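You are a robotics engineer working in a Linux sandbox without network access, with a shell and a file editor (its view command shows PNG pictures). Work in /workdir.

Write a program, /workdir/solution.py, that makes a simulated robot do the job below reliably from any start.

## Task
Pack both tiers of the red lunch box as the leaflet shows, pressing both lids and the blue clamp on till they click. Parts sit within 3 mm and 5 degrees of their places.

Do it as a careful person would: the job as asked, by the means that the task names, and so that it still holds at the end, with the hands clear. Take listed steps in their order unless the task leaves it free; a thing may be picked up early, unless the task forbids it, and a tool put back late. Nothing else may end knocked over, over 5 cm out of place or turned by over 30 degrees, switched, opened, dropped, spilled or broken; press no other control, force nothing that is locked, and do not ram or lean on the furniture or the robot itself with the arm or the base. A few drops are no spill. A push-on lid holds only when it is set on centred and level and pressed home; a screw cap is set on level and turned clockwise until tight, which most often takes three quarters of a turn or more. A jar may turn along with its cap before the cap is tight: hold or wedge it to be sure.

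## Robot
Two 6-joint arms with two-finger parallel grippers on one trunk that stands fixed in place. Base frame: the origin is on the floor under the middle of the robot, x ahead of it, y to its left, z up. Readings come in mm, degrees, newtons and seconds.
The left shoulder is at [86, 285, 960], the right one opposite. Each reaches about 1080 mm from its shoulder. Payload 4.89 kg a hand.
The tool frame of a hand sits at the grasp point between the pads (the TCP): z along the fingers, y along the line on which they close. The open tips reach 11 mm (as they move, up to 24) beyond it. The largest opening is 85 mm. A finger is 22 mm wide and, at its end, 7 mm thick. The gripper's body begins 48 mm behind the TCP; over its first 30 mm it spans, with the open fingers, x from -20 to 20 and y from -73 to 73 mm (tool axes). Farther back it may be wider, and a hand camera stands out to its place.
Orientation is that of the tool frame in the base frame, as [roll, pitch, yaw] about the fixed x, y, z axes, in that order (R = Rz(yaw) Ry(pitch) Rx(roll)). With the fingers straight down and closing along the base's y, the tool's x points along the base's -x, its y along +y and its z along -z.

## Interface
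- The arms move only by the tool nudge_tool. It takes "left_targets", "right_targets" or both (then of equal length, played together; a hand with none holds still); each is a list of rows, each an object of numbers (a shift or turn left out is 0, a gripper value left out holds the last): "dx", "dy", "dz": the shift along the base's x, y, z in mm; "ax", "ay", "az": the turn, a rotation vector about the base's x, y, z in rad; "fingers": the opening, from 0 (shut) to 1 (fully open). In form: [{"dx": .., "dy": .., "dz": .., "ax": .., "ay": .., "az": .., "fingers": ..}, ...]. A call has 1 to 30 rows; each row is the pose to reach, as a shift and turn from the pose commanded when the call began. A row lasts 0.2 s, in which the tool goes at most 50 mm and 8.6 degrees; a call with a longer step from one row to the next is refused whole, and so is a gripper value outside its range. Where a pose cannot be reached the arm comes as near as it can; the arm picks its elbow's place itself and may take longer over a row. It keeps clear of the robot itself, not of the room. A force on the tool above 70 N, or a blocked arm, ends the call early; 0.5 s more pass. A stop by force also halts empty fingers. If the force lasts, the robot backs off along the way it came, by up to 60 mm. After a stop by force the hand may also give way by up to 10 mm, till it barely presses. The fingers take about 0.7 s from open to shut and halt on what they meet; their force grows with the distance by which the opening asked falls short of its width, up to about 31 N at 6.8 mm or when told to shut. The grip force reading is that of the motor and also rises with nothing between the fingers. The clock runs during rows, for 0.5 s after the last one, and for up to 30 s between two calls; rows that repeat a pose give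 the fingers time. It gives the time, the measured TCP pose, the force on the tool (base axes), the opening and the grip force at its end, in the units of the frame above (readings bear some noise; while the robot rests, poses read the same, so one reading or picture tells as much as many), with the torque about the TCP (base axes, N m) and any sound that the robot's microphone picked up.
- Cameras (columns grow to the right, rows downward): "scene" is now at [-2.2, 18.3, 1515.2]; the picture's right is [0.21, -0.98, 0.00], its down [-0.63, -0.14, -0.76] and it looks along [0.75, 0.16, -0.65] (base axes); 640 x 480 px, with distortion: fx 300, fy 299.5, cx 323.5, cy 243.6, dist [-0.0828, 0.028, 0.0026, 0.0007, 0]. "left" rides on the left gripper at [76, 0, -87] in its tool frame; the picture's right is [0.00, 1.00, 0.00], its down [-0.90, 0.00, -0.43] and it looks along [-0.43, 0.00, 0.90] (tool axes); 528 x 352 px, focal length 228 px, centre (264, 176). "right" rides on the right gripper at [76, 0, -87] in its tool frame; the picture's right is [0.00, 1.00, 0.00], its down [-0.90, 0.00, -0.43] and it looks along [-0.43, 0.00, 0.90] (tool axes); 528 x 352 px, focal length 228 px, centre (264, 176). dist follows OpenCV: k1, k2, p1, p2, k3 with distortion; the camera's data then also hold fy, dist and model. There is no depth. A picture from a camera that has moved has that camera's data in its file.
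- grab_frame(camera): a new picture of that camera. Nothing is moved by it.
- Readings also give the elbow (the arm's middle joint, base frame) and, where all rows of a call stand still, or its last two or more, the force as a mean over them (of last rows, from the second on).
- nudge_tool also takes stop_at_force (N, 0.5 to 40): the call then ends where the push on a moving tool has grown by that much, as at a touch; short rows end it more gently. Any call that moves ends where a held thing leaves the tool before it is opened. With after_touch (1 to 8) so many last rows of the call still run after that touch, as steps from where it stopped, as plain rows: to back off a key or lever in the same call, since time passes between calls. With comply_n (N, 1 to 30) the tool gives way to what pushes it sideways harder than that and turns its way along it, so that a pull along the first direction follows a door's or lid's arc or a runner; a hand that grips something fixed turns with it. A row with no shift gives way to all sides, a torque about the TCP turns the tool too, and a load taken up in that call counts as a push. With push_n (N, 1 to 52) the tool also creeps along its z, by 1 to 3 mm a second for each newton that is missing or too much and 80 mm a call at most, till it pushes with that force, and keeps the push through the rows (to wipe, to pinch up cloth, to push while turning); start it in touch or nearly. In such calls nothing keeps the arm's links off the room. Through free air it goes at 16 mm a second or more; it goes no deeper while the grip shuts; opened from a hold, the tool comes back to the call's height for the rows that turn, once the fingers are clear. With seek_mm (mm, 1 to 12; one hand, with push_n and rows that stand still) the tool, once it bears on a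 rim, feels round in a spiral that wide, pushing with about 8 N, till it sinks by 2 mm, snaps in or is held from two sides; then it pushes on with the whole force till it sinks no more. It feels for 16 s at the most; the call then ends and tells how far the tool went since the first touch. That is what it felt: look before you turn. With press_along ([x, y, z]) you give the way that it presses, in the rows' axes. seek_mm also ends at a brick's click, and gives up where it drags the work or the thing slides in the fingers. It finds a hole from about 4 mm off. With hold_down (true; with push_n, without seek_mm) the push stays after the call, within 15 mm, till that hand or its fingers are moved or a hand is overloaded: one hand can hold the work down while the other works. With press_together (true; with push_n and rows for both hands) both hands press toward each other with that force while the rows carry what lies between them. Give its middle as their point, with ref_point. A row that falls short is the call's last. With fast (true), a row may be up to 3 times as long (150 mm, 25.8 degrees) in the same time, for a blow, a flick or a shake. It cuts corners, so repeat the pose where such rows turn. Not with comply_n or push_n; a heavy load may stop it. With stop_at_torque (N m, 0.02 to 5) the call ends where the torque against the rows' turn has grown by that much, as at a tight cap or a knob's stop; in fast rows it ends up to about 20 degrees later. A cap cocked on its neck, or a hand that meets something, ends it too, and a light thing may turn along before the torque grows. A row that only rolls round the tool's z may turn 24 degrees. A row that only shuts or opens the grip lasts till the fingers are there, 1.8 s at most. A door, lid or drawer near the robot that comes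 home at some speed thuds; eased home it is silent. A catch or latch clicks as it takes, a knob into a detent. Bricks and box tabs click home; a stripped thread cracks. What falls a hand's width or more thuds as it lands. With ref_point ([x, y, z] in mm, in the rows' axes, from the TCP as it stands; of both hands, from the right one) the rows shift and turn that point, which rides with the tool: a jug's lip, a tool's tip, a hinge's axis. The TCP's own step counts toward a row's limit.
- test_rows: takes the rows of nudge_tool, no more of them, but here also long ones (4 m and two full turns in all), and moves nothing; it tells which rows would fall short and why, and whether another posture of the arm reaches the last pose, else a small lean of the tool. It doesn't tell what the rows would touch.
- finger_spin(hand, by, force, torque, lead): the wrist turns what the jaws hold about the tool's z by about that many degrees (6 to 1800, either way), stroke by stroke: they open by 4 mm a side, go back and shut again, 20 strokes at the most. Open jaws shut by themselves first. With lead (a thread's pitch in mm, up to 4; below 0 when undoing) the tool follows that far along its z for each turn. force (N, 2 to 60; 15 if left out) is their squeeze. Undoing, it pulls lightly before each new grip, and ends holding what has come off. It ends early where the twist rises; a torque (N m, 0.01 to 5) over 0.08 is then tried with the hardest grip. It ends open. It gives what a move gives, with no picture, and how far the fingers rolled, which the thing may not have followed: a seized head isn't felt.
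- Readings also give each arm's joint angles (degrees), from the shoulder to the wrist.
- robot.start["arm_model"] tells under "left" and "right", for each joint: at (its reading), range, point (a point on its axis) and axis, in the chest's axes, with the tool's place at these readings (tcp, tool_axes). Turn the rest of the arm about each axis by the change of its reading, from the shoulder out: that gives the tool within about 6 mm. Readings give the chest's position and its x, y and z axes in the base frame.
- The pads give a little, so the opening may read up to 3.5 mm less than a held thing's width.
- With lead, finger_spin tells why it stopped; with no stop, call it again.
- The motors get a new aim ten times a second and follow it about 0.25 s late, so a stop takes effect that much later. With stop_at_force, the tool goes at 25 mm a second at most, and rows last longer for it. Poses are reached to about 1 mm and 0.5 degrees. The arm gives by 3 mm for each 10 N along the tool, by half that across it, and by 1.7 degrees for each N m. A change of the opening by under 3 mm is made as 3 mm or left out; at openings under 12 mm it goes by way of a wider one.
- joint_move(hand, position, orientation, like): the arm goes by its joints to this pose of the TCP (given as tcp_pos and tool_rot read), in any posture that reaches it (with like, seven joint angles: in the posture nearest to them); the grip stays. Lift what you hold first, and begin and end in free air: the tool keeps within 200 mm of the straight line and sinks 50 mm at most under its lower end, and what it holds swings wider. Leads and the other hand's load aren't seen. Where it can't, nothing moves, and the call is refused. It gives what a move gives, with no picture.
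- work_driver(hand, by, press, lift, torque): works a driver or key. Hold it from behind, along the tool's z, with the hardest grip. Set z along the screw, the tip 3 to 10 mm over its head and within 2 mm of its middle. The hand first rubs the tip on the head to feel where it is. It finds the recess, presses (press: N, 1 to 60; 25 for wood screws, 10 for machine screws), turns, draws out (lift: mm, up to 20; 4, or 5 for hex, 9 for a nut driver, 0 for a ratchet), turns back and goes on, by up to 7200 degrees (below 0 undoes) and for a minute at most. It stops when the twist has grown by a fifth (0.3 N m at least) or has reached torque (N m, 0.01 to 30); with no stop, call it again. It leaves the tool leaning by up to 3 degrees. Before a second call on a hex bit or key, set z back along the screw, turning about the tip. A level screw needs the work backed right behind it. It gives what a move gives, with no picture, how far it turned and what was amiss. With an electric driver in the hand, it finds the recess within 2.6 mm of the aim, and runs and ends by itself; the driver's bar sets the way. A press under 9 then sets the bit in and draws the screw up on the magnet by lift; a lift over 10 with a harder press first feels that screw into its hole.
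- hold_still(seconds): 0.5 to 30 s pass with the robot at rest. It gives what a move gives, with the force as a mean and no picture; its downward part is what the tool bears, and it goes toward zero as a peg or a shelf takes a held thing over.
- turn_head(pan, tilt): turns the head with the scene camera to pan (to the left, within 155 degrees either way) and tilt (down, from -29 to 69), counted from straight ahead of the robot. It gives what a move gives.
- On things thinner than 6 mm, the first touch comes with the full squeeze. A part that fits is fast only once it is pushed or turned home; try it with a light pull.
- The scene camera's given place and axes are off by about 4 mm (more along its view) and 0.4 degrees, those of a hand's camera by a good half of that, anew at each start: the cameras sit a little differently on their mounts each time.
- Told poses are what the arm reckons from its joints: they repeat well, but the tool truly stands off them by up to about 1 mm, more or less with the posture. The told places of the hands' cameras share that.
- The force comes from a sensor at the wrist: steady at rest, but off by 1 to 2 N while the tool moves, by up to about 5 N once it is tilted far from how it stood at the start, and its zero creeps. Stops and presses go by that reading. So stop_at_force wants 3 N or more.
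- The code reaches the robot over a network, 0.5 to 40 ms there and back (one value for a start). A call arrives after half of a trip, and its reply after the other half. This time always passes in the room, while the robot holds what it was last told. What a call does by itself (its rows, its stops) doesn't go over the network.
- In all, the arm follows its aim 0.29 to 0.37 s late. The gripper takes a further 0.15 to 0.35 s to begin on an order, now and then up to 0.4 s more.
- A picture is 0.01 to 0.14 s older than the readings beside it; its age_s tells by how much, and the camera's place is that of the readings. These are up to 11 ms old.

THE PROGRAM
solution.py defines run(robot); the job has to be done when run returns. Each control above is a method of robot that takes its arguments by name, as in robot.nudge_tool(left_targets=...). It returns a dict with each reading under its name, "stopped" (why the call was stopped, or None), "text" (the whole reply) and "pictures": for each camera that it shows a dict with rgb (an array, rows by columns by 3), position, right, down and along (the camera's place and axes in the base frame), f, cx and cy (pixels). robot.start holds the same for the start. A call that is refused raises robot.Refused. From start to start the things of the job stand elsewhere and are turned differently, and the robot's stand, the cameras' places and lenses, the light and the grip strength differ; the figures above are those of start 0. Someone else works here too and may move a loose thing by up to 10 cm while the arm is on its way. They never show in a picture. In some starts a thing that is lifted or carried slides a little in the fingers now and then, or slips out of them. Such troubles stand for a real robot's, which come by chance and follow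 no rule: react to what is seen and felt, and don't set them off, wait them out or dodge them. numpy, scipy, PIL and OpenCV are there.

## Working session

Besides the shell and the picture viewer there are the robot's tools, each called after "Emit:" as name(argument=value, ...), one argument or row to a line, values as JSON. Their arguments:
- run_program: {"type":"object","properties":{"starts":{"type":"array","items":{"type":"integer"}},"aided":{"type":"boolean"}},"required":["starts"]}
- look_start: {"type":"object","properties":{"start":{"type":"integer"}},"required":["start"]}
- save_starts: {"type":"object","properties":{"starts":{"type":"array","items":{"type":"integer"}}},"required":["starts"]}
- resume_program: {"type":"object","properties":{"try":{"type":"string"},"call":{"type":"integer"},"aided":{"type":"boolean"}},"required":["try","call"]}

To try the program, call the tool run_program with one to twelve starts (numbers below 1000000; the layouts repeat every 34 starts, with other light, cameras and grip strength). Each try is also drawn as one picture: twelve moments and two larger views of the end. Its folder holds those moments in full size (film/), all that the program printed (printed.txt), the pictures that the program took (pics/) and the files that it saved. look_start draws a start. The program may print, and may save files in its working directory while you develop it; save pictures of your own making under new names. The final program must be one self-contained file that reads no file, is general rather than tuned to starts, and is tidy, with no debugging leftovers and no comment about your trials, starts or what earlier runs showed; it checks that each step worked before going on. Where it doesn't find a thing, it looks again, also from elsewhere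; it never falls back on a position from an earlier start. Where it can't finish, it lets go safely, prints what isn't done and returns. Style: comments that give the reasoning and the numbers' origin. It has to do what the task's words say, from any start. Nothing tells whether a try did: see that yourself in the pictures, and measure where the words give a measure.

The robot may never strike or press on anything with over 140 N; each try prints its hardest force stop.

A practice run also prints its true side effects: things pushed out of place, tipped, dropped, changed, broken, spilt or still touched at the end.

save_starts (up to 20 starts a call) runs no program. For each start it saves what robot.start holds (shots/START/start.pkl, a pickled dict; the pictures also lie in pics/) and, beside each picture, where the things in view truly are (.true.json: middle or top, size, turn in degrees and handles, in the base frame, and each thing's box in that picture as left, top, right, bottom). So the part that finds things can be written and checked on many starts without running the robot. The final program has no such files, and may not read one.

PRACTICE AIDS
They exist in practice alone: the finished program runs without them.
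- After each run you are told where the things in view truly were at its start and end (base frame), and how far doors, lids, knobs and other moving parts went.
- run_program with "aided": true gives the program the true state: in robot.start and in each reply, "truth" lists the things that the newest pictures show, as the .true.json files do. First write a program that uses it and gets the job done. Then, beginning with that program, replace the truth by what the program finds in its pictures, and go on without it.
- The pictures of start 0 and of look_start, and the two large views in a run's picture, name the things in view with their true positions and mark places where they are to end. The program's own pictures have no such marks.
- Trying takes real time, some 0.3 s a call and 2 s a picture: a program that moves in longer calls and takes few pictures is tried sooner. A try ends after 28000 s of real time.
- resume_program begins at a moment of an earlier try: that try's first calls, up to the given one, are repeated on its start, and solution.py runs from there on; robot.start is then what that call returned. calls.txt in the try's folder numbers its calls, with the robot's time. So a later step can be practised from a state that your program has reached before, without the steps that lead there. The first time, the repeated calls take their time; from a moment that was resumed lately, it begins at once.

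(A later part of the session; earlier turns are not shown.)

```bash
cd /workdir; cat src/d_table.py
```

```text
# -------------------------------------------------------- what is on the table

TABLE = 730.0           # the table's height; each arm's readings are tied to it by a touch
CELL = 4.0              # of the maps of the table
MAP = block(np.arange(460, 1100, CELL), np.arange(-800, 840, CELL), [0]).reshape(160, -1, 3)
STOCK = ((BOX, 1), (LID, 1), (TIER, 1), (INNER_LID, 1), (CLAMP, 1), (DIVIDER, 1), (SALAD, 1), (STEW, 1),
         (OMELETTE, 2), (TOAST, 2), (ROLL, 3), (TOMATO, 2), (SAUSAGE, 2), (BROCCOLI, 2))
FOUND = 0.3             # the least support of a thing that is really there


def orientations(shape, fallen):
    """The ways in which such a part may lie, coarsely; symmetric ones only once."""
    if shape in (TOMATO, BROCCOLI):
        return [np.eye(3)]
    if shape.form == 'round':
        return [np.eye(3)] + [turn(Z * a) @ turn(X * b) for a in range(0, 360, 20) for b in (15, 30, 50, 99)]
    if shape.form == 'long':
        rolls = [0] if shape is SAUSAGE else range(0, 180, 15)
        leans = [turn(Y * b) @ turn(X * c) for b in (-30, -15, 0, 15, 30) for c in rolls] + [turn(Y * 90)]
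        return [turn(Z * a) @ lean for a in range(0, 180, 12) for lean in leans]
    leans = [np.eye(3)]
    if fallen:
        leans += [turn(axis * b) for axis in (X, Y) for b in (-25, -12, 12, 25)]
        leans += [turn(X * b) for b in (-90, 90, 180)]
    return [turn(Z * a) @ lean for a in range(0, 180, 6) for lean in leans]


def twins(shape, place):
    """The poses in which the part lies just the same."""
    return [place @ pose(axes=turn(Z * a)) for a in range(0, 360, 15 if shape.form == 'round' else 180)]


def mismatch(shape, a, b):
    """The angle between two orientations, leaving aside what looks the same."""
    if shape.form == 'round':
        return angle(a[:3, 2], b[:3, 2])
    if shape is SAUSAGE:
        return 90 - abs(90 - angle(a[:3, 0], b[:3, 0]))
    agreement = (a[:3, :3] * b[:3, :3]).sum(0)
    flips = np.array([(1, 1, 1), (-1, -1, 1), (1, -1, -1), (-1, 1, -1)])[:4 if shape.form == 'long' else 2]
    return float(np.degrees(np.arccos(np.clip(((flips @ agreement).max() - 1) / 2, -1, 1))))


def squared(axes):
    """The nearest orientation with one of the part's own axes upright."""
    k = np.argmax(np.abs(axes[2]))
    return turn_onto(axes[:, k] * np.sign(axes[2, k]), Z) @ axes


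class Table:
    """The table and all things on it, as learned from pictures."""

    def __init__(self):
        self.edge = None        # points along the table's edge
        self.inside = None      # map: distance from that edge
        self.board = None
        self.things = []

    def of(self, shape):
        return [thing for thing in self.things if thing.shape is shape]

    def without(self, *things):
        return [thing for thing in self.things if thing not in things]

    def ground(self, points):
        """The height of the table or the board under the points."""
        return TABLE + 2 * BOARD.half[2] * (self.board.covers(points) if self.board else 0 * points[..., 0])

    def floor_under(self, thing):
        """The highest level surface under a thing's middle."""
        levels = [TABLE if thing is self.board else float(self.ground(thing.middle))]
        for shape, floor in FLOORS.items():
            for other in self.of(shape):
                level = other.middle[2] - shape.half[2] + floor
                if other is not thing and other.covers(thing.middle) and level < thing.middle[2]:
                    levels.append(level)
        return max(levels)

    def room(self, things):
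        """A map of the distance to these things, the board's edge and the table's."""
        taken = ((self.inside == 0) | (self.board.covers(MAP, 2) & ~self.board.covers(MAP, -2))).astype(np.uint8)
        for thing in things:
            cells = ((thing.corners() - MAP[0, 0])[:, 1::-1] / CELL).round().astype(np.int32)
            cv2.fillConvexPoly(taken, cv2.convexHull(cells), 1)
        return ndimage.distance_transform_edt(1 - taken) * CELL

    def space(self, thing, place, ignored=()):
        """The space around a thing when it is in this pose."""
        others = self.without(thing, *ignored)
        there = Thing(thing.shape, place)
        rim = max([other.corners()[:, 2].max() for other in others
                   if other.shape.form == 'flat' and other.shape is not LEAFLET and other.covers(there.middle)] + [TABLE])
        return Space(self, others, there.corners()[:, 2].min(), rim)

    # ---- searching

    def evidence(self, view, shape, others):
        """Per pixel, how much it looks like the shape and whether it counts at all:
        known things of a similar colour say nothing about what is behind them."""
        value = view.colour(shape.colour)
        alike = {shape.colour}.union(*[group for group in LOOK_ALIKES if shape.colour in group])
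        label = np.full_like(value, 2)
        view.paint(label, self.edge, 0)
        for other in sorted(others, key=lambda thing: thing.corners()[:, 2].min()):
            known = other.shape is LEAFLET or other.shape.colour in alike or shape is BOARD
            for points in other.shape.outline:
                view.paint(label, moved(other.pose, points), 2 if known else int(other.shape is BOARD))
        label = cv2.dilate(label, disc(3))
        if shape is TOAST:
            value = np.where(label == 1, np.maximum(view.colour('crust'), value // 4), value)
        weight = view.free * (label < 2)
        return np.dstack([value / np.float32(255) * weight, weight]).astype(np.float32)

    @staticmethod
    def votes(points, views, images):
        """The share of views in which each point has the colour; near views count more."""
        total = 0
        for view, image in zip(views, images):
            nearness = 300 ** 2 / ((points - view.eye) ** 2).sum(-1, keepdims=True)
            total = total + view.read(image, view.project(points)) * nearness
        return total[..., 0] / (total[..., 1] + 0.15)

    def candidates(self, shape, views, images, near, radius, level=None):
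        """Spots on the table where there is a patch of the shape's colour and size."""
        allowed = (self.inside > 0) & (np.linalg.norm(MAP[..., :2] - near[:2], axis=2) < radius + shape.radius)
        points = MAP[allowed]
        points[:, 2] = (self.ground(points) if level is None else level) + np.percentile(shape.skin[:, 2], 70) + shape.half[2]
        votes = np.zeros(allowed.shape)
        votes[allowed] = self.votes(points, views, images)
        size = np.sqrt(shape.half[0] * shape.half[1]) / CELL
        inner, outer = (ndimage.gaussian_filter(votes, k * size) / (ndimage.gaussian_filter(1.0 * allowed, k * size) + 0.01)
                        for k in (0.5, 1.3))
        votes = inner - outer
        peaks = (votes == ndimage.maximum_filter(votes, int(2.2 * shape.half[:2].mean() / CELL) | 1))
        peaks &= (votes > max(0.02, 0.3 * votes.max())) & allowed
        spots = MAP[peaks][np.argsort(-votes[peaks])]
        spots[:, 2] = (self.ground(spots) if level is None else level) + shape.half[2]
        return spots

    def rough_poses(self, shape, views, images, spot, fallen):
        """The poses near a spot that best keep the shape within its colour in all views."""
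        cell = float(np.clip(shape.radius / 22, 1.5, 4))
        span = np.array([1.3 * shape.radius + 12] * 2 + [shape.radius + 12 if fallen else shape.half[2] + 16])
        count = (2 * span / cell).astype(int)
        grid = self.votes(np.indices(count).transpose(1, 2, 3, 0) * cell + spot - span, views, images)
        axes = np.array(orientations(shape, fallen))
        points = shape.sparse[:60 if len(axes) > 400 else 150, :3] @ axes.transpose(0, 2, 1)
        places = np.tile(spot, (len(axes), 1))
        steps = block((-1, 0, 1), (-1, 0, 1), (-1, 0, 1) if fallen else (0,))
        for stride in (4, 4, 2, 2, 1):
            trials = places[:, None] + steps * stride * cell
            cloud = trials[:, :, None] + points[:, None]
            sunk = (self.ground(cloud) - cloud[..., 2]).max(-1)
            lift = np.maximum(sunk, 0) if fallen else sunk
            cloud[..., 2] += lift[..., None]
            trials[..., 2] += lift
            index = np.clip(((cloud - spot + span) / cell + 0.5).astype(int), 0, count - 1)
            merit = ndimage.gaussian_filter(grid, stride / 3)[index[..., 0], index[..., 1], index[..., 2]].mean(-1)
            places, merit = trials[np.arange(len(axes)), merit.argmax(1)], merit.max(1)
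            keep = np.argsort(-merit)[:max(90, 2 * len(axes) // 3)]
            axes, points, places = axes[keep], points[keep], places[keep]
        poses = []
        for candidate in sorted(map(pose, places, axes), key=lambda place: -self.overlap(shape, place, views, images)):
            if len(poses) < 5 and all(mismatch(shape, candidate, other) > 20 for other in poses):
                poses.append(candidate)
        return poses

    @staticmethod
    def overlap(shape, place, views, images):
        """The pixels of its colour that a shape would cover, less the other ones."""
        total = 0.0
        for view, image in zip(views, images):
            cover = np.zeros(image.shape[:2], np.uint8)
            for points in shape.outline:
                view.paint(cover, moved(place, points), 1)
            x, y, wide, high = cv2.boundingRect(cover)
            window = np.s_[y:y + high, x:x + wide]
            total += image[window][cover[window] > 0].sum(0) @ (2.5, -1)
        return total

    def settled(self, thing):
        """The nearest pose in which the thing lies flat on what is under it."""
        axes = np.eye(3) if thing.shape.form == 'round' else squared(thing.pose[:3, :3])
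        depth = (thing.shape.corners @ axes[2]).min()
        return pose(np.r_[thing.middle[:2], self.floor_under(thing) - depth], axes)

    def may_lean(self, thing, others):
        """Whether the thing is close enough to another, or to the board's edge, to lean on it."""
        cloud = thing.cloud()
        near = [other.cloud() for other in others if other is not self.board and not other.packed
                and length(other.middle - thing.middle) < other.shape.radius + thing.shape.radius + 3]
        return (any(cKDTree(points).query(cloud)[0].min() < 3 for points in near)
                or bool((self.board.covers(cloud, 3) & ~self.board.covers(cloud, -3)).any()))

    def refine(self, thing, views, others, starts):
        """Fits the thing from each of the poses and keeps the best.  Lying flat is
        likelier than leaning, and can be measured better, so it gets a bonus: a
        large one where there is nothing to lean on."""
        def attempt(start, prior, reaches):
            thing.pose = start
            if prior is RESTING:
                thing.pose = self.settled(thing)
            fit([thing], views, [prior], others, reaches)
            sunk = (self.ground(thing.cloud()) - thing.cloud()[:, 2]).max()
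            score = support(thing, views, others)
            if prior is RESTING:
                bonus = 1.08 if self.may_lean(thing, others) else 1.4
            else:       # nothing here is thin enough to prop a part up by less than 3 mm
                bonus = 1 if np.abs(thing.corners() - moved(self.settled(thing), thing.shape.corners))[:, 2].max() > 3 else 0.7
            return score * bonus / (1 + max(sunk - 1.5, 0) / 8), score, thing.pose

        def best(results):
            _, thing.score, thing.pose = max(results, key=lambda result: result[0])

        top = thing.pose[:3, 2]
        best([attempt(start, leeway(6, 12), (6, 4, 3, 2, 1.5)) for start in starts])
        best([attempt(start, prior, (4, 3, 2, 1.5))
              for start in self.right_side_up(thing, views, others, top) for prior in (leeway(4, 8), RESTING)])

    def right_side_up(self, thing, views, others, top):
        """The outline does not tell which side of a food is its top.  These are its
        poses with z through the top; `top` is what was believed so far."""
        if thing.shape is TOMATO:
            return [pose(thing.middle)]
        if thing.shape.form != 'long':
            return [thing.pose]
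        if thing.shape is SAUSAGE:
            return [pose(thing.middle, turn(Z * heading(thing.pose[:3, 0])) @ turn(Y * (angle(thing.pose[:3, 0], Z) - 90)))]
        sides = [thing.pose @ pose(axes=turn(X * a)) for a in (0, 90, 180, 270)]
        if thing.packed:
            return [max(sides, key=lambda side: side[:3, 2] @ top)]
        if thing.shape is OMELETTE:
            # Top and bottom look alike; one that fell off the board points away from it.
            likely = Z + 0.3 * unit(thing.middle - self.board.middle)
            return [max(sides[k::2], key=lambda side: side[:3, 2] @ likely) for k in (0, 1)]
        return [max(sides, key=lambda side: seeds(Thing(thing.shape, side), views, others) + 0.05 * side[:3, 2] @ top)]

    def search(self, shape, views, others, count=1, near=np.zeros(3), radius=1e4, fallen=False, level=None):
        """Up to `count` things of this shape within a radius, the surest first."""
        images = [self.evidence(view, shape, others) for view in views]
        found = []
        for spot in self.candidates(shape, views, images, near, radius, level)[:count + 2]:
            best = sorted((k for k, view in enumerate(views) if view.read(view.free, view.project(spot)) > 0),
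                          key=lambda k: length(views[k].eye - spot))[:6]
            if not best:
                continue
            close = [views[k] for k in best]
            starts = self.rough_poses(shape, close, [images[k] for k in best], spot, fallen or shape.form != 'flat')
            thing = Thing(shape, starts[0])
            self.refine(thing, close, others, starts)
            found.append(thing)
            if sum(thing.score > 0.6 for thing in found) >= count:
                break
        kept = []
        for thing in sorted(found, key=lambda thing: -thing.score):
            if thing.score > FOUND and all(length(thing.middle - other.middle) > 1.5 * shape.half.min() + 3
                                           for other in kept + others if other.shape.form == shape.form):
                kept.append(thing)
        return kept[:count]

    # ---- keeping track

    def shift(self, thing, place):
        """Notes a thing's new pose.  What is packed goes along with the box's parts."""
        motion = place @ inverse(thing.pose)
        for other in self.things:
            if other is thing or (other.packed and thing.packed and thing.shape in (*FLOORS, LID)):
                other.pose = motion @ other.pose

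    def follow(self, base, views, *ignored):
        """Measures a part of the box again; returns whether it is still about where it was."""
        again, others = Thing(base.shape, base.pose), self.without(base, *ignored)
        fit([again], views, [RESTING], others, (9, 6, 4, 3, 2, 1.5))
        base.score = support(again, views, others)
        if base.score > FOUND:
            self.shift(base, again.pose)
        return base.score > FOUND

    def locate(self, thing, views, radius):
        """Finds a thing again within a radius of where it was; returns whether it did."""
        others, again = self.without(thing), copy.copy(thing)
        self.refine(again, views, others, [thing.pose])
        again.score += 0.02
        found = [] if thing.packed and again.score > 0.45 else self.search(
            thing.shape, views, others, 1, thing.middle, radius, again.score < 0.45,
            self.floor_under(thing) if thing.packed else None)
        best = max([again] + found, key=lambda other: other.score)
        if best.score > FOUND:
            thing.score = best.score
            self.shift(thing, max(twins(thing.shape, best.pose), key=lambda twin: twin[:3, 0] @ thing.pose[:3, 0]))
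        return best.score > FOUND

    def notice(self, views, subject):
        """Checks that the other things in view are still where they were."""
        if subject.packed and subject.shape is not BOX:
            self.follow(max((thing for thing in self.without(subject) if thing.packed and thing.shape in FLOORS),
                            key=lambda thing: thing.middle[2]), views)
        for thing in self.without(subject)[2:]:
            others = self.without(thing)
            if not thing.packed and in_view(thing, views, others) and support(thing, views, others) < 0.15:
                self.locate(thing, views, 120)

    # ---- the first survey

    def patch(self, colour, views, height, allowed):
        """The largest patch of a colour on a level plane, as a rectangle on the map."""
        images = [np.dstack([view.colour(colour) / 255 * view.free, view.free]).astype(np.float32) for view in views]
        mask = (self.votes(MAP + Z * height, views, images) > 0.55) & allowed
        labels, count = ndimage.label(ndimage.binary_opening(ndimage.binary_fill_holes(mask), disc(15)))
        if not count:
            raise Trouble(f'nothing of the colour "{colour}" is in view')
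        return labels == 1 + np.argmax(np.bincount(labels.ravel())[1:])

    def find_furniture(self, views):
        """Finds the table's edges, the board and the leaflet."""
        top = np.zeros(MAP.shape[:2], np.uint8)
        bare = np.argwhere(self.patch('table', views, TABLE, True))
        cv2.fillConvexPoly(top, cv2.convexHull(bare[:, ::-1].astype(np.int32)), 1)
        self.inside = ndimage.distance_transform_edt(np.pad(top, 1))[1:-1, 1:-1] * CELL
        self.edge = MAP[self.inside == CELL] + Z * TABLE

        wood = MAP[self.patch('wood', views, TABLE + 12, self.inside > 8)]
        middle, _, yaw = cv2.minAreaRect(wood[:, :2].astype(np.float32))
        self.board = self.best_resting(BOARD, views, [pose((*middle, TABLE + 6), turn(Z * (yaw + a)))
                                                      for a in (0, 90)])

        # The leaflet stands at the back and faces the robot: try all places there.
        white = [np.dstack([(view.colour('white') / 255 - view.colour('table') / 255) * view.free, view.free])
                 .astype(np.float32) for view in views]
        sheet = block(np.linspace(-200, 200, 17), [0], (-143, -135, -156, -164)) @ turn(X * 30)
        signs = np.tile((1, 1, -1, -1), 17)     # white above its lower edge, table below
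        starts = [pose((x, y, TABLE + LEAFLET.half[2]), turn(Z * (yaw - 90)))
                  for x in range(980, 1200, 8) for y in range(-300, 301, 12) for yaw in (-8, -4, 0, 4, 8)]
        merit = self.votes(np.array([moved(start, sheet) for start in starts]), views, white) @ signs
        self.things = [self.board, self.best_resting(LEAFLET, views, [starts[np.argmax(merit)]])]

    @staticmethod
    def best_resting(shape, views, starts):
        things = [Thing(shape, start) for start in starts]
        for thing in things:
            fit([thing], views, [RESTING], reaches=(12, 8, 5, 3, 2))
            thing.score = support(thing, views, [])
        return max(things, key=lambda thing: thing.score)

    def find_stock(self, views, stock=STOCK):
        """Looks for the parts that are still missing; returns the names of those not found."""
        missing = []
        for shape, count in stock:
            for fallen in (False, True) if shape.form == 'flat' else (True,):
                if len(self.of(shape)) < count:
                    self.things += self.search(shape, views, self.things, count - len(self.of(shape)), fallen=fallen)
            missing += [shape.name] * (count - len(self.of(shape)))
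        return missing

    def face_box(self, views):
        """Turns the box's x toward the end that has the pale ribs for the divider."""
        box = self.of(BOX)[0]

        def paleness(place):
            points = moved(place, block((17.5, 34.2), (-46.5, 46.5), np.arange(-12, 13, 2)))
            colours = []
            for view in views:
                pixels = view.project(points)
                seen = (view.read(view.free, pixels) > 0) & ~hidden(points, view.eye, self.things)
                colours.append(view.read(view.rgb, pixels[seen]))
            red, green, _ = np.vstack(colours).T
            return np.mean(green / np.maximum(red, 20))

        box.pose = max(twins(BOX, box.pose), key=paleness)

    def calibrate(self, all_views):
        """Finds each camera's mounting errors from all the things in its views together."""
        for camera in dict.fromkeys(view.camera for view in all_views):
            views = [view for view in all_views if view.camera is camera]
            things = [thing for thing in self.things if thing.shape is not LEAFLET
                      and sum(view.read(view.free, view.project(thing.middle)) for view in views) > 1]
            priors = []
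            for thing in things:
                flat = self.settled(thing)
                resting = mismatch(thing.shape, flat, thing.pose) < 0.5
                thing.pose = flat if resting else thing.pose
                priors.append(RESTING if resting else leeway(4, 6))
            fit(things, views, priors, self.without(*things), (4, 3, 2, 1.5), camera)

    def take_stock(self, views):
        """Finds everything.  The big parts first serve to calibrate the cameras,
        which the search for the small ones needs."""
        self.find_furniture(views)
        self.find_stock(views, STOCK[:4])
        self.calibrate(views)
        self.things = self.things[:2]
        missing = self.find_stock(views)
        self.calibrate(views)
        return missing


# The heights of the floors over the bottoms of these parts.
FLOORS = {BOX: 4.0, INNER_LID: 2.5, TIER: 9.5}
```

```bash
cd /workdir; cat src/e_arm.py
```

```text
# ---------------------------------------------------------------------- arms

FULL_STRETCH = 808      # upper arm and forearm are 425 and 392 long; the elbow stays a little bent
ROOMY = 18              # clearance that is enough for travelling
OPEN = 85
SNUG = 3                # how much wider than a part the fingers have to open at least
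SLACK = 0.6             # least grip force on food; empty fingers read up to 0.2


def posture(sign, tools):
    """For tool poses: the arm's stretch, its last joint's angle, and points along its
    wrist and forearm.  The lengths are those of the robot's arm model."""
    shoulder = np.array([60, 420 * sign, 960])
    fingers, thumb = tools[..., :3, 2], tools[..., :3, 0]
    wrist = tools[..., :3, 3] - 242 * fingers - shoulder
    radius = np.maximum(np.hypot(wrist[..., 0], wrist[..., 1]), 135)
    swing = np.arctan2(wrist[..., 1], wrist[..., 0]) + sign * np.arcsin(134 / radius)
    aside = np.stack([-np.sin(swing), np.cos(swing), 0 * swing], -1)
    link = unit(np.cross(fingers, aside))
    joint = wrist - 100 * link
    forearm = joint + 134 * sign * aside
    roll = np.degrees(np.arctan2((thumb * np.cross(link, fingers)).sum(-1), -(thumb * link).sum(-1)))
    links = np.stack([joint, (joint + forearm) / 2] + [forearm * share for share in (1, 0.87, 0.74)], -2)
    return np.linalg.norm(forearm, axis=-1), roll, links + shoulder


def blend(a, b, step=40, winding=0):
    """Poses from a to b, each at most a step and 7.5 degrees after the last.  The turn
    is split into a lean and a turn about the vertical, so what is level at both
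    ends stays level on the way."""
    lean = turn_vector(turn_onto(b[2, :3], a[2, :3]))
    yaw = heading(b[:3, :3] @ (a[:3, :3] @ turn(lean))[0]) + winding
    shift = b[:3, 3] - a[:3, 3]
    count = int(max(length(shift) / step, (abs(yaw) + length(lean)) / 7.5)) + 1
    return [pose(a[:3, 3] + t * shift, turn(Z * yaw * t) @ a[:3, :3] @ turn(lean * t))
            for t in np.arange(1, count + 1) / count]


def block_gap(points, blocks, gap):
    """The least distance from the points to the blocks, if it is under the given gap."""
    for x0, x1, y0, y1, z0, z1 in blocks:
        x, y, z = points[:, (points[2] > z0 - gap) & (points[2] < z1 + gap)]
        apart = np.maximum.reduce([x0 - x, x - x1, y0 - y, y - y1, z0 - z, z - z1])
        gap = min(gap, apart.min(initial=gap))
    return float(gap)


@functools.lru_cache(maxsize=256)
def hand_corners(opening):
    return np.vstack([block((x0, x1), (-y1, y1), (z0, z1)) for x0, x1, _, y1, z0, z1 in hand_blocks(opening)])


def hand_gap(tool, opening, points, gap=ROOMY):
    local = moved(inverse(tool).astype(np.float32), points).T
    local[1] = np.abs(local[1])
    return block_gap(local[:, (np.abs(local[0]) < 94 + gap) & (local[1] < 85 + gap)], hand_blocks(opening), gap)


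class Space:
    """The room that the table and some things leave for an arm.  Where a part is taken
    or set down, the floor is what it rests on and the rim what it has to be lifted over."""

    def __init__(self, table, things, floor=TABLE, rim=TABLE):
        self.table, self.rim = table, rim
        self.middles = np.array([thing.middle for thing in things]).reshape(-1, 3)
        self.radii = np.array([thing.shape.radius for thing in things])
        self.clouds = []
        for thing in things:
            cloud, up = thing.cloud(), thing.shape.skin[:, 3:] @ thing.pose[2, :3]
            cloud = cloud[(up > -0.9) & (cloud[:, 2] > floor + 1) & ((up < 0.9) | (thing is not table.board))]
            self.clouds.append(cloud[np.argsort(cloud[:, 2])].astype(np.float32))

    def lift(self, bottom):
        """How far a part with its bottom at this height goes straight up to be free."""
        return np.maximum(self.rim + 12 - bottom, 25)

    def points(self, around, radius):
        """The things' surface points near these places and not far below them."""
        apart = np.linalg.norm(self.middles[:, None] - around, axis=2).min(1) - self.radii
        lowest = around[:, 2].min() - radius
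        return np.vstack([np.empty((0, 3), np.float32)]
                         + [cloud[np.searchsorted(cloud[:, 2], lowest):]
                            for cloud, near in zip(self.clouds, apart < radius + 60) if near])

    def headroom(self, points):
        return float((points[:, 2] - self.table.ground(points)).min())

    def gap(self, arm, tool, opening, enough=ROOMY):
        """The clearance of the hand and the arm from the things, up to what is enough."""
        corners = moved(tool, hand_corners(opening))
        links = posture(arm.sign, tool)[2]
        thick = 62      # the wrist's housings reach this far from their axes
        gap = min(enough, self.headroom(links) - thick) if self.headroom(corners) > -0.5 else -9
        if gap > 0:
            near = self.points(links, thick + gap)
            gap = min([gap] + [np.linalg.norm(near - link, axis=1).min(initial=1e3) - thick for link in links])
        return hand_gap(tool, opening, self.points(corners, gap), gap) if gap > 0 else gap

    def shaft(self, arm, tool, opening, enough=12):
        """The clearance at a pose and on the way straight up from it."""
        for height in (0, 14, 30):
            enough = self.gap(arm, shifted(tool, Z * height), opening, enough) if enough > 0 else enough
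        return enough

    def widest(self, arm, tool, width):
        """The opening that leaves the fingers as much room outside as toward the part."""
        return max((width + 2 * play for play in (1.5, 2, 3, 4, 5, 6.5, 8)), key=lambda opening: min(
            (opening - width) / 2, self.shaft(arm, tool, opening) + (opening - width) / 8))

    def load_gap(self, shape, place, enough=ROOMY):
        """The clearance of a part's bounding block."""
        corners = moved(place, shape.corners)
        local = moved(inverse(place), self.points(corners, enough)).T
        return block_gap(local, [np.c_[-shape.half, shape.half].ravel()], min(enough, self.headroom(corners)))


class Arm:
    """One arm with its gripper and camera, and the part that it holds."""

    def __init__(self, robot, side, table):
        self.robot, self.side, self.table = robot, side, table
        self.sign = 1 if side == 'left' else -1
        self.load = self.hold = self.grip = None    # the held part, its pose in the tool frame, the grip
        self.clicks = 0
        self.bias = 0.0                             # added to its heights; found by touching the table
        self.read(robot.start)
        self.aim = self.tool
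        self.camera = Camera(robot.start['pictures'][side], self.tool)
        self.parking = pose((450, 560 * self.sign, 1050), turn(Y * 180))

    def read(self, reply):
        def value(name):
            return np.array(reply[f'{self.side}_{name}'], float)

        self.tool = pose(value('tcp_pos') + Z * self.bias,
                         Rotation.from_euler('xyz', value('tool_rot'), degrees=True).as_matrix())
        self.force, self.torque = value('contact_force'), 1000 * value('ft_torque')
        self.opening, self.squeeze = float(value('width')), float(value('grasp_force'))
        self.clicks += any(sound in str(reply.get('heard')) for sound in ('snap', 'click'))
        if self.load:
            self.load.pose = self.tool @ self.hold

    def sense(self, count=4):
        """Force, torque (N mm) and grip force at rest, as means that even out their noise."""
        readings = []
        for _ in range(count):
            self.read(self.robot.hold_still(seconds=0.5))
            readings.append((self.force, self.torque, self.squeeze))
        return [np.mean(values, 0) for values in zip(*readings)]

    def space(self):
        return Space(self.table, self.table.without(self.load))

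    def strain(self, tools):
        """A cost for leaning and for nearing the arm's limits; infinite beyond them."""
        stretch, roll, _ = posture(self.sign, tools)
        lean = np.degrees(np.arccos(np.clip(-tools[..., 2, 2], -1, 1)))
        cost = (lean / 20) ** 2 + np.maximum(stretch - 780, 0) / 20 + np.maximum(np.abs(roll) - 120, 0) / 40
        return np.where((stretch < FULL_STRETCH) & (np.abs(roll) < 165) & (lean < 63), cost, np.inf)

    # ---- moving

    def play(self, poses, opening=None, pressing=False, **options):
        """Goes through the poses and comes to rest; returns whether a touch ended it early.
        Unless the tool is pressing, the next move counts from where it is measured."""
        for first in range(0, len(poses), 20):      # 20 rows stay under half a turn
            rows = []
            for target in poses[first:first + 20]:
                values = np.r_[target[:3, 3] - self.aim[:3, 3],
                               np.radians(turn_vector(target[:3, :3] @ self.aim[:3, :3].T))]
                rows.append(dict(zip(('dx', 'dy', 'dz', 'ax', 'ay', 'az'), values.tolist())))
                if opening is not None:
                    rows[-1]['fingers'] = float(np.clip((opening - 0.4) / OPEN, 0, 1))
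            try:
                reply = self.robot.nudge_tool(**{f'{self.side}_targets': rows + rows[-1:]}, **options)
            except self.robot.Refused as refusal:
                raise Mishap(f'a move was refused ({refusal})') from refusal
            self.read(reply)
            stopped = reply['stopped'] or ''
            self.aim = target if pressing and not stopped else self.tool
            if ('force' in stopped and 'stop_at_force' in options) or (stopped and opening is not None):
                return True
            if stopped:
                raise Mishap(f'the {self.side} arm was {stopped}')
        if not pressing and length(self.tool[:3, 3] - target[:3, 3]) > 6:
            raise Mishap(f'the {self.side} arm fell short')
        return False

    def go(self, target, step=25, **options):
        """Moves straight, so many mm in a row."""
        return self.play(blend(self.aim, target, step), **options)

    def rise(self, height):
        self.play(self.within_reach(blend(self.aim, shifted(self.aim, Z * height), 15)))

    def set_fingers(self, opening, rows=3):
        """The call is repeated if it ends early, as it does when the pads lose touch for a moment."""
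        if abs(opening - self.opening) > 1:
            for _ in range(6):
                if not self.play([self.aim] * rows, opening):
                    break

    def close_on(self, grip):
        """Grips a part; returns whether the fingers hold it.  They follow an order only to half a
        millimetre, which is much for a gentle grip, so a slack one is taken anew, a bit tighter."""
        if not grip.ask:
            self.set_fingers(0)
            return abs(self.opening - grip.width) < 1.6
        for tighter in (0, 0.2, 0.5, 0.9, 1.4):
            self.set_fingers(grip.ask - tighter, 10)
            if self.sense()[2] > SLACK:
                return True
            self.set_fingers(grip.width + SNUG)
        return False

    def feels_load(self):
        return self.sense()[2] > SLACK / 2 if self.grip.ask else self.opening > self.grip.width / 2

    def within_reach(self, poses):
        """The poses, drawn in toward the shoulder where they are too far."""
        poses = np.array(poses)
        for _ in range(4):
            stretch, _, links = posture(self.sign, poses)
            inward = unit((links[:, -1] - links[:, -2]) * (1, 1, 0))
            poses[:, :3, 3] += inward * np.maximum(stretch - FULL_STRETCH, 0)[:, None]
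        return list(poses)

    def clearance(self, space, tool):
        opening = round(self.opening)
        gap = min(space.gap(self, tool, opening), space.headroom(moved(tool, hand_corners(opening))))
        return min(gap, space.load_gap(self.load.shape, tool @ self.hold)) if self.load else gap

    def clear_above(self, tool):
        """The lowest pose over this one that is within reach and has room all round."""
        space = self.space()
        poses = self.within_reach([shifted(tool, Z * height) for height in range(0, 200, 10)])
        return next((tool for tool in poses if self.clearance(space, tool) >= ROOMY), poses[-1])

    def travel(self, target):
        """Goes up, across and down, as low as there is room, turning the way that
        the wrist's last joint allows."""
        space, start = self.space(), self.aim
        tight = min(self.clearance(space, start), self.clearance(space, target), 8) - 1
        for level in np.arange(min(start[2, 3], target[2, 3]), 1200, 25):
            ends = [shifted(end, Z * max(level - end[2, 3], 0)) for end in (start, target)]
            for winding in (0, -360, 360):
                across = self.within_reach(ends[:1] + blend(*ends, 40, winding))
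                roll = posture(self.sign, np.array(across))[1]
                if np.abs(np.diff(roll)).max() > 90 or np.abs(roll).max() > 173:
                    continue
                up, down = (self.within_reach(blend(*pair)) for pair in ((start, ends[0]), (ends[1], target)))
                if (all(self.clearance(space, tool) >= ROOMY for tool in across)
                        and all(self.clearance(space, tool) > tight for tool in up + down)):
                    self.play(up + across + down)
                    return
        raise Mishap(f'the {self.side} arm has no free way')

    def park(self):
        if length(self.tool[:3, 3] - self.parking[:3, 3]) > 10:
            self.travel(self.parking)

    # ---- looking

    def look(self):
        """A picture from where the hand is."""
        rgb = self.robot.grab_frame(camera=self.side)['pictures'][self.side]['rgb']
        return View(rgb, self.camera, self.tool, self.opening)

    def viewpoint(self, eye, course, slant, ray=Z):
        """The tool pose in which a ray of the camera starts at the eye, and runs with this
        heading at this angle from straight down."""
        ray = self.camera.mount[:3, :3] @ ray
        axes = turn(Z * course) @ turn(Y * (180 - slant)) @ turn_onto(ray, Z)
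        return pose(eye - axes @ self.camera.mount[:3, 3], axes)

    def viewpoints(self, thing, count, distance):
        """Tool poses from which much of the thing shows, from different sides."""
        space, others = self.space(), self.table.without(thing)
        rays = unit(np.array([(0, -0.18, 1), (0, 0.1, 1)]))     # over the fingers or between them
        options = []
        for course, slant, ray in itertools.product(range(0, 360, 30), (22, 34, 46), rays):
            sight = turn(Z * course) @ turn(Y * -slant) @ -Z
            tool = self.viewpoint(thing.middle - distance * sight, course, slant, ray)
            strain = float(self.strain(tool))
            if strain < 9 and self.clearance(space, tool) >= ROOMY:
                seen = seen_skin(thing, View(None, self.camera, tool, self.opening), others, thing.shape.sparse)[1]
                options.append((tool, sight, seen, strain, float(posture(self.sign, tool)[1])))
        chosen, roll = [], posture(self.sign, self.tool)[1]

        def worth(option):
            _, sight, seen, strain, its_roll = option
            new = seen & ~np.any([other[2] for other in chosen] + [~seen], axis=0)
            apart = min([1.0] + [angle(sight, other[1]) / 50 for other in chosen])
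            return (new.sum() + seen.sum() * apart) / (1 + strain / 20 + abs(its_roll - roll) / 1500)

        while options and len(chosen) < count:
            chosen.append(options.pop(int(np.argmax([worth(option) for option in options]))))
        return [option[0] for option in sorted(chosen, key=lambda option: abs(option[4] - roll))]

    def look_at(self, thing, count=2, farther=0):
        """Pictures of the thing from several sides, from where it fills a fifth or more of their height."""
        self.set_fingers(OPEN)
        views = []
        for extra in (0, 50, 100):
            for tool in self.viewpoints(thing, count - len(views), 150 + thing.shape.radius + farther + extra):
                self.travel(tool)
                views.append(self.look())
            if len(views) == count:
                break
        return views
```

```bash
cd /workdir; cat src/f_plan.py
```

```text
# ------------------------------------------------------------------ planning

Grip = collections.namedtuple('Grip', 'tool width ask cost')
Move = collections.namedtuple('Move', 'cost arm grip start goal')


def pinch(spot, axis, width, ask, depths, lean, cost=0.0, offsets=(0,)):
    """Grips that close along an axis on a spot of a part and come from up to `lean` off
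    its top.  The tips go a depth past the spot, and the pads sit an offset beside it."""
    grips = []
    for sign, a, depth, offset in itertools.product((1, -1), range(-lean, min(lean + 1, 180), 10), depths, offsets):
        fingers = turn(axis * a) @ -(Y if axis is Z else Z)
        thumb = np.cross(sign * axis, fingers)
        place = spot + fingers * (depth - tip_reach(ask or width)) + thumb * offset
        grips.append(Grip(pose(place, np.c_[thumb, sign * axis, fingers]), width, ask,
                          cost + (depths[0] - depth) / 5 + abs(offset) / 6))
    return grips


def food_pinches(shape, gives, depths):
    """Long food is held by its ends, where the box leaves room for the fingers, or else
    by its sides.  The fingers press it in by `gives`, along each of its axes."""
    return [grip for axis, half, give, cost in zip((X, Y, Z), shape.half, gives, (0, 4, 4))
            for grip in pinch(0 * Z, axis, 2 * half, 2 * half - give, depths, 180, cost,
                              (0, -5, 5) if axis is X else (0, -9, 9))]


def wall_pinches():
    return [grip for side in (-1, 1)
            for spot, axis, cost in (((0, 50.5, 13), Y, 0), ((40, 50.5, 13), Y, 2), ((-40, 50.5, 13), Y, 2),
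                                     ((84.5, 0, 13), X, 4))
            for grip in pinch(side * np.array(spot) * (1, 1, side), axis, 3, 0, (10,), 30, cost)]


@functools.cache
def grips_for(shape):
    """Rigid parts get the full squeeze.  Soft food would be crushed by that, so the fingers
    only close by as much as makes it push back with 1 to 2 N, ten times its weight."""
    grips = {
        BOX: wall_pinches,
        TIER: wall_pinches,
        DIVIDER: lambda: pinch(9 * Z, Y, 2.9, 0, (10,), 40, 0, (0, -20, 20)),
        INNER_LID: lambda: pinch(-0.5 * Z, Y, 6, 0, (5, 2, -1), 30) + pinch(-0.5 * Z, X, 60, 0, (5, 2, -1), 30, 8),
        LID: lambda: [grip for x in (-42.5, 42.5) for axis, width, cost in ((Y, 26, 0), (X, 52, 6))
                      for grip in pinch((x, 0, 5.5), axis, width, 0, (4.5, 2, -1), 30, cost)],
        CLAMP: lambda: pinch(47.5 * Z, Y, 8, 0, (7.5, 5, 2), 30) + pinch(47.5 * Z, X, 50, 0, (7, 4.5, 2), 40, 6),
        ROLL: lambda: food_pinches(ROLL, (2.8, 2, 2), (10, 6, 3)),
        TOAST: lambda: food_pinches(TOAST, (0.8, 0.8, 0.8), (6.5, 3.5, 1, -2)),
        OMELETTE: lambda: food_pinches(OMELETTE, (2.4, 1.7, 1.8), (8, 5, 2, -1)),
        SAUSAGE: lambda: food_pinches(SAUSAGE, (4, 4, 4), (6, 3.5)),
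        SALAD: lambda: pinch(11 * Z, Y, 45, 42, (14, 8), 70),
        STEW: lambda: pinch(11 * Z, Y, 45, 42, (14, 8), 70),
        TOMATO: lambda: pinch(0 * Z, Y, 23.8, 22.5, (7.5, 4), 40, 0, (0, -4, 4)),
        BROCCOLI: lambda: pinch(1 * Z, Y, 23.8, 19, (8, 4), 180, 0, (0, -4, 4)),
    }[shape]()
    own = shape.skin[:, :3].astype(np.float32)
    return [grip for grip in grips
            if all(hand_gap(grip.tool, grip.width + play, own, 2) > 1.4 for play in (5, 16))]


def starts_for(thing):
    """The poses, each with a cost, in which the thing may be taken."""
    if thing.shape.form == 'round':
        return [(place, 0) for place in twins(thing.shape, thing.pose)]
    if thing.shape is DIVIDER:
        # Far out the hand has to lean; this light part tips to suit the pads as they close.
        top = pose(Z * (thing.shape.half[2] - 9))
        return [(thing.pose @ top @ pose(axes=turn(X * a)) @ inverse(top), abs(a)) for a in (0, -10, 10, -20, 20)]
    return [(thing.pose, 0)]


class End:
    """One end of a move by one arm: what it costs to hold a part in any of these poses."""

    def __init__(self, arm, space, shape, options, grips):
        self.arm, self.space, self.grips = arm, space, grips
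        self.places, costs = map(np.array, zip(*options))
        self.tools = self.places[:, None] @ np.array([grip.tool for grip in grips])
        bottoms = (self.places[:, 2, :3] @ shape.corners.T).min(1) + self.places[:, 2, 3]
        raised = self.tools.copy()
        raised[..., 2, 3] += space.lift(bottoms)[:, None]
        # The tips swing down as they close; they stay 1.8 mm over what the part rests on.
        tips = np.array([hand_corners(round(grip.ask or grip.width))[:16] for grip in grips])
        lowest = np.einsum('pgk,gck->pgc', self.tools[..., 2, :3], tips).min(-1) + self.tools[..., 2, 3]
        self.least = np.where(lowest > bottoms[:, None] + 1.8,
                              costs[:, None] + np.maximum(arm.strain(self.tools), arm.strain(raised)), np.inf)

    def best(self, index, limit):
        """The lowest cost with one of the grips, if it is under the limit, and the pose for it."""
        result = (np.inf, None)
        for k in np.argsort(self.least[:, index]):
            if self.least[k, index] >= min(limit, result[0]):
                break
            gap = self.space.shaft(self.arm, self.tools[k, index], self.grips[index].width + SNUG)
            cost = self.least[k, index] + (9 * np.exp(-gap / 2.5) - 0.07 if gap > 0 else np.inf)
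            if cost < result[0]:
                result = (cost, self.places[k])
        return result


def best_move(arms, thing, goals, here, there):
    """The best way to take a thing to one of the goals, or None.  `here` and `there`
    are the spaces at the two ends."""
    grips, best = grips_for(thing.shape), Move(60, None, None, None, None)
    for arm in arms:
        take = End(arm, here, thing.shape, starts_for(thing), grips)
        put = End(arm, there, thing.shape, goals, grips)
        own, put_least = np.array([grip.cost for grip in grips]), put.least.min(0)
        bounds = own + take.least.min(0) + put_least
        for index in np.argsort(bounds):
            if bounds[index] >= best.cost - 0.1:
                break
            taking, start = take.best(index, best.cost - own[index] - put_least[index])
            putting, goal = put.best(index, best.cost - own[index] - taking)
            if own[index] + taking + putting < best.cost:
                best = Move(own[index] + taking + putting, arm, grips[index], start, goal)
    return best if best.arm else None


def hand_down(points):
    """Tool poses with the fingers straight down at these points."""
    tools = np.tile(pose(axes=turn(Y * 180)), points.shape[:-1] + (1, 1))
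    tools[..., :3, 3] = points
    return tools


def spare_reach(arm, points):
    """By how much the arm could stretch farther, with its fingers straight down there."""
    return FULL_STRETCH - posture(arm.sign, hand_down(points))[0]


def free_spots(table, thing, arms, takers, keep_clear=()):
    """For each arm a few roomy spots near the thing that one of the takers reaches too."""
    room = table.room(table.without(thing, table.board) + list(keep_clear))
    points = MAP + Z * (TABLE + 60)
    merit = np.minimum(room, thing.shape.radius + 45) - np.linalg.norm(MAP[..., :2] - thing.middle[:2], axis=2) / 40
    merit += np.minimum(np.max([spare_reach(arm, points) for arm in takers], axis=0) - 40, 0)
    merit[room < length(thing.shape.half[:2]) + 5] = -np.inf
    spots = []
    for arm in arms:
        left = merit + np.minimum(spare_reach(arm, points) - 40, 0)
        for _ in range(2):
            spot = MAP[np.unravel_index(np.argmax(left), left.shape)]
            if left.max() > -30 and all(length(spot - other) > 20 for other in spots):
                spots.append(spot)
            left[np.linalg.norm(MAP - spot, axis=2) < 60] = -np.inf
    return spots


def resting_goals(table, thing, spots):
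    """Poses in which the thing may be set down on the spots: upright if possible, else on
    a side.  Then its top had better face the robot, as the hand will have to come from
    there, and another way than now, where it could not be righted."""
    goals, shape = [], thing.shape
    rolls = {'long': {0: 0, 90: 15, -90: 15, 180: 30}, 'round': {0: 0}, 'flat': {0: 0}}[shape.form]
    if shape is BROCCOLI:
        rolls = {0: 0, 60: 15, 90: 20}
    for spot, yaw, roll in itertools.product(spots, range(0, 360, 30), rolls):
        axes = turn(Z * yaw) @ turn(X * roll)
        height = table.ground(spot) - (shape.corners @ axes[2]).min()
        again = 0 < abs(roll) < 180 and angle(axes[:, 2], thing.pose[:3, 2]) < 40
        goals.append((pose(spot + Z * height, axes), rolls[roll] + 12 * max(axes[0, 2] + 0.5 * bool(roll), 0) + 8 * again))
    return goals


def nearer_box(table, arms, places):
    """The nearest free pose of the box in which the arms reach all its places, and the
    food that lies there.  A big part has to be reached by an arm that can fetch it."""
    box = table.of(BOX)[0]
    food = [thing for thing in table.things if thing.shape.form != 'flat' and not thing.packed]
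    room = table.room(table.without(box, *food))
    options = np.array([pose(box.middle + shift, turn(Z * yaw) @ box.pose[:3, :3])
                        for shift in block(np.arange(-200, 41, 10), np.arange(-160, 161, 10), [0])
                        for yaw in range(-90, 91, 15)])
    spare = np.full(len(options), np.inf)
    for place in places:
        points = options[:, :3] @ place.local[:, 3] + Z * (place.level - TABLE + 2 * place.shape.half[2] + 45)
        points[:, 2] += 60 * (place.shape is CLAMP)
        fetchers = [arm for arm in arms if place.shape.form != 'flat' or place.shape is DIVIDER
                    or any(spare_reach(arm, thing.middle) > -60 for thing in table.of(place.shape))]
        spare = np.minimum(spare, np.max([spare_reach(arm, points) for arm in fetchers or arms], axis=0))
    rim = np.einsum('pij,nj->pni', options[:, :3, :3], block(np.linspace(-86, 86, 9), np.linspace(-54, 54, 7), [0]))
    cells = np.clip(((rim + options[:, None, :3, 3] - MAP[0, 0])[..., :2] / CELL).round().astype(int), 0, np.array(room.shape) - 1)
    gaps = room[cells[..., 0], cells[..., 1]].min(1)
    local = np.einsum('pji,pnj->pni', options[:, :3, :3], np.array([thing.middle for thing in food]) - options[:, None, :3, 3])
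    in_way = (np.abs(local[..., :2]) < BOX.half[:2] + np.array([thing.shape.radius + 4 for thing in food])[:, None]).all(-1)
    travel = np.linalg.norm(options[:, :3, 3] - box.middle, axis=1) + 30 * np.linalg.norm(options[:, :3, 0] - box.pose[:3, 0], axis=1)
    cost = travel + 60 * in_way.sum(1) + 4 * np.maximum(18 - gaps, 0) + np.where(spare > 15, 0, 300 - 10 * spare) + 1e4 * (gaps < 8)
    cost[np.argmin(travel)] = 0 if spare[np.argmin(travel)] > 5 else 1e3
    best = np.argmin(cost)
    return options[best], [thing for thing, near in zip(food, in_way[best] & (travel[best] > 1)) if near]


class Fitting:
    """Feels a rigid part into its place.  It weighs many guesses at how far the part is off
    (along, across, turned) by how well they explain where it has borne so far."""

    # Spots where a part can bear, mirrored to all four corners: x, y, the direction in which
    # it is then too far off, its play that way, and how much too high it then stays.
    PLUG = ((82, 40, 1, 0, 1, 6), (74, 48, 0, 1, 1, 6))
    SPOTS = {DIVIDER: ((48, 7, 1, 0, 0.6, 42), (47, 7, 0, 1, 0.45, 32)),      # the box's rim, its ribs
             CLAMP: ((53, 14, -1, 0, 1, 92), (54, 14, 0, 1, 1, 31))}          # the lid, the box's lugs

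    def __init__(self, shape):
        signs = block((-1, 1), (-1, 1), [1])[:, [0, 1, 0, 1, 2, 2]]
        spots = (np.array(self.SPOTS.get(shape, self.PLUG))[:, None] * signs).reshape(-1, 6)
        x, y, nx, ny, self.play, self.heights = spots.T
        self.spots, self.slopes = spots[:, :2], np.array([nx, ny, np.radians(x * ny - y * nx)])
        self.random = np.random.default_rng(0)
        self.guesses = self.random.standard_t(4, (6000, 3)) * (0.7, 0.7, 0.35)
        self.doubt = self.random.uniform(0.5, 1.2, (6000, 1))       # about the play

    def bearing(self, offset):
        return (self.guesses + offset) @ self.slopes > self.play * self.doubt

    def next_offset(self, offset, above, lever):
        """The best offset to try after the part, at this one, bore so high at this spot."""
        bearing = self.bearing(offset)
        height = (bearing * self.heights).max(1)
        spots = np.where((bearing & (self.heights == height[:, None]))[..., None], self.spots, np.nan)
        apart = np.fmax(np.fmax(np.fmin.reduce(spots, 1) - lever, lever - np.fmax.reduce(spots, 1)), 0)
        likely = 0.05 + np.exp(-((apart / (0.2 * np.abs(self.spots).max(0) + 2)) ** 2).sum(1) / 2)
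        weights = np.where(height > 0, likely * (0.1 + np.exp(-((height - above) / 6) ** 2)), 0.01)
        self.guesses = self.random.choice(self.guesses, len(weights), p=weights / weights.sum())
        self.guesses += self.random.normal(size=self.guesses.shape) * (0.12, 0.12, 0.06)    # the box may shift a little
        return max(-self.guesses[:200], key=lambda trial: np.mean(~self.bearing(trial).any(1)))
```

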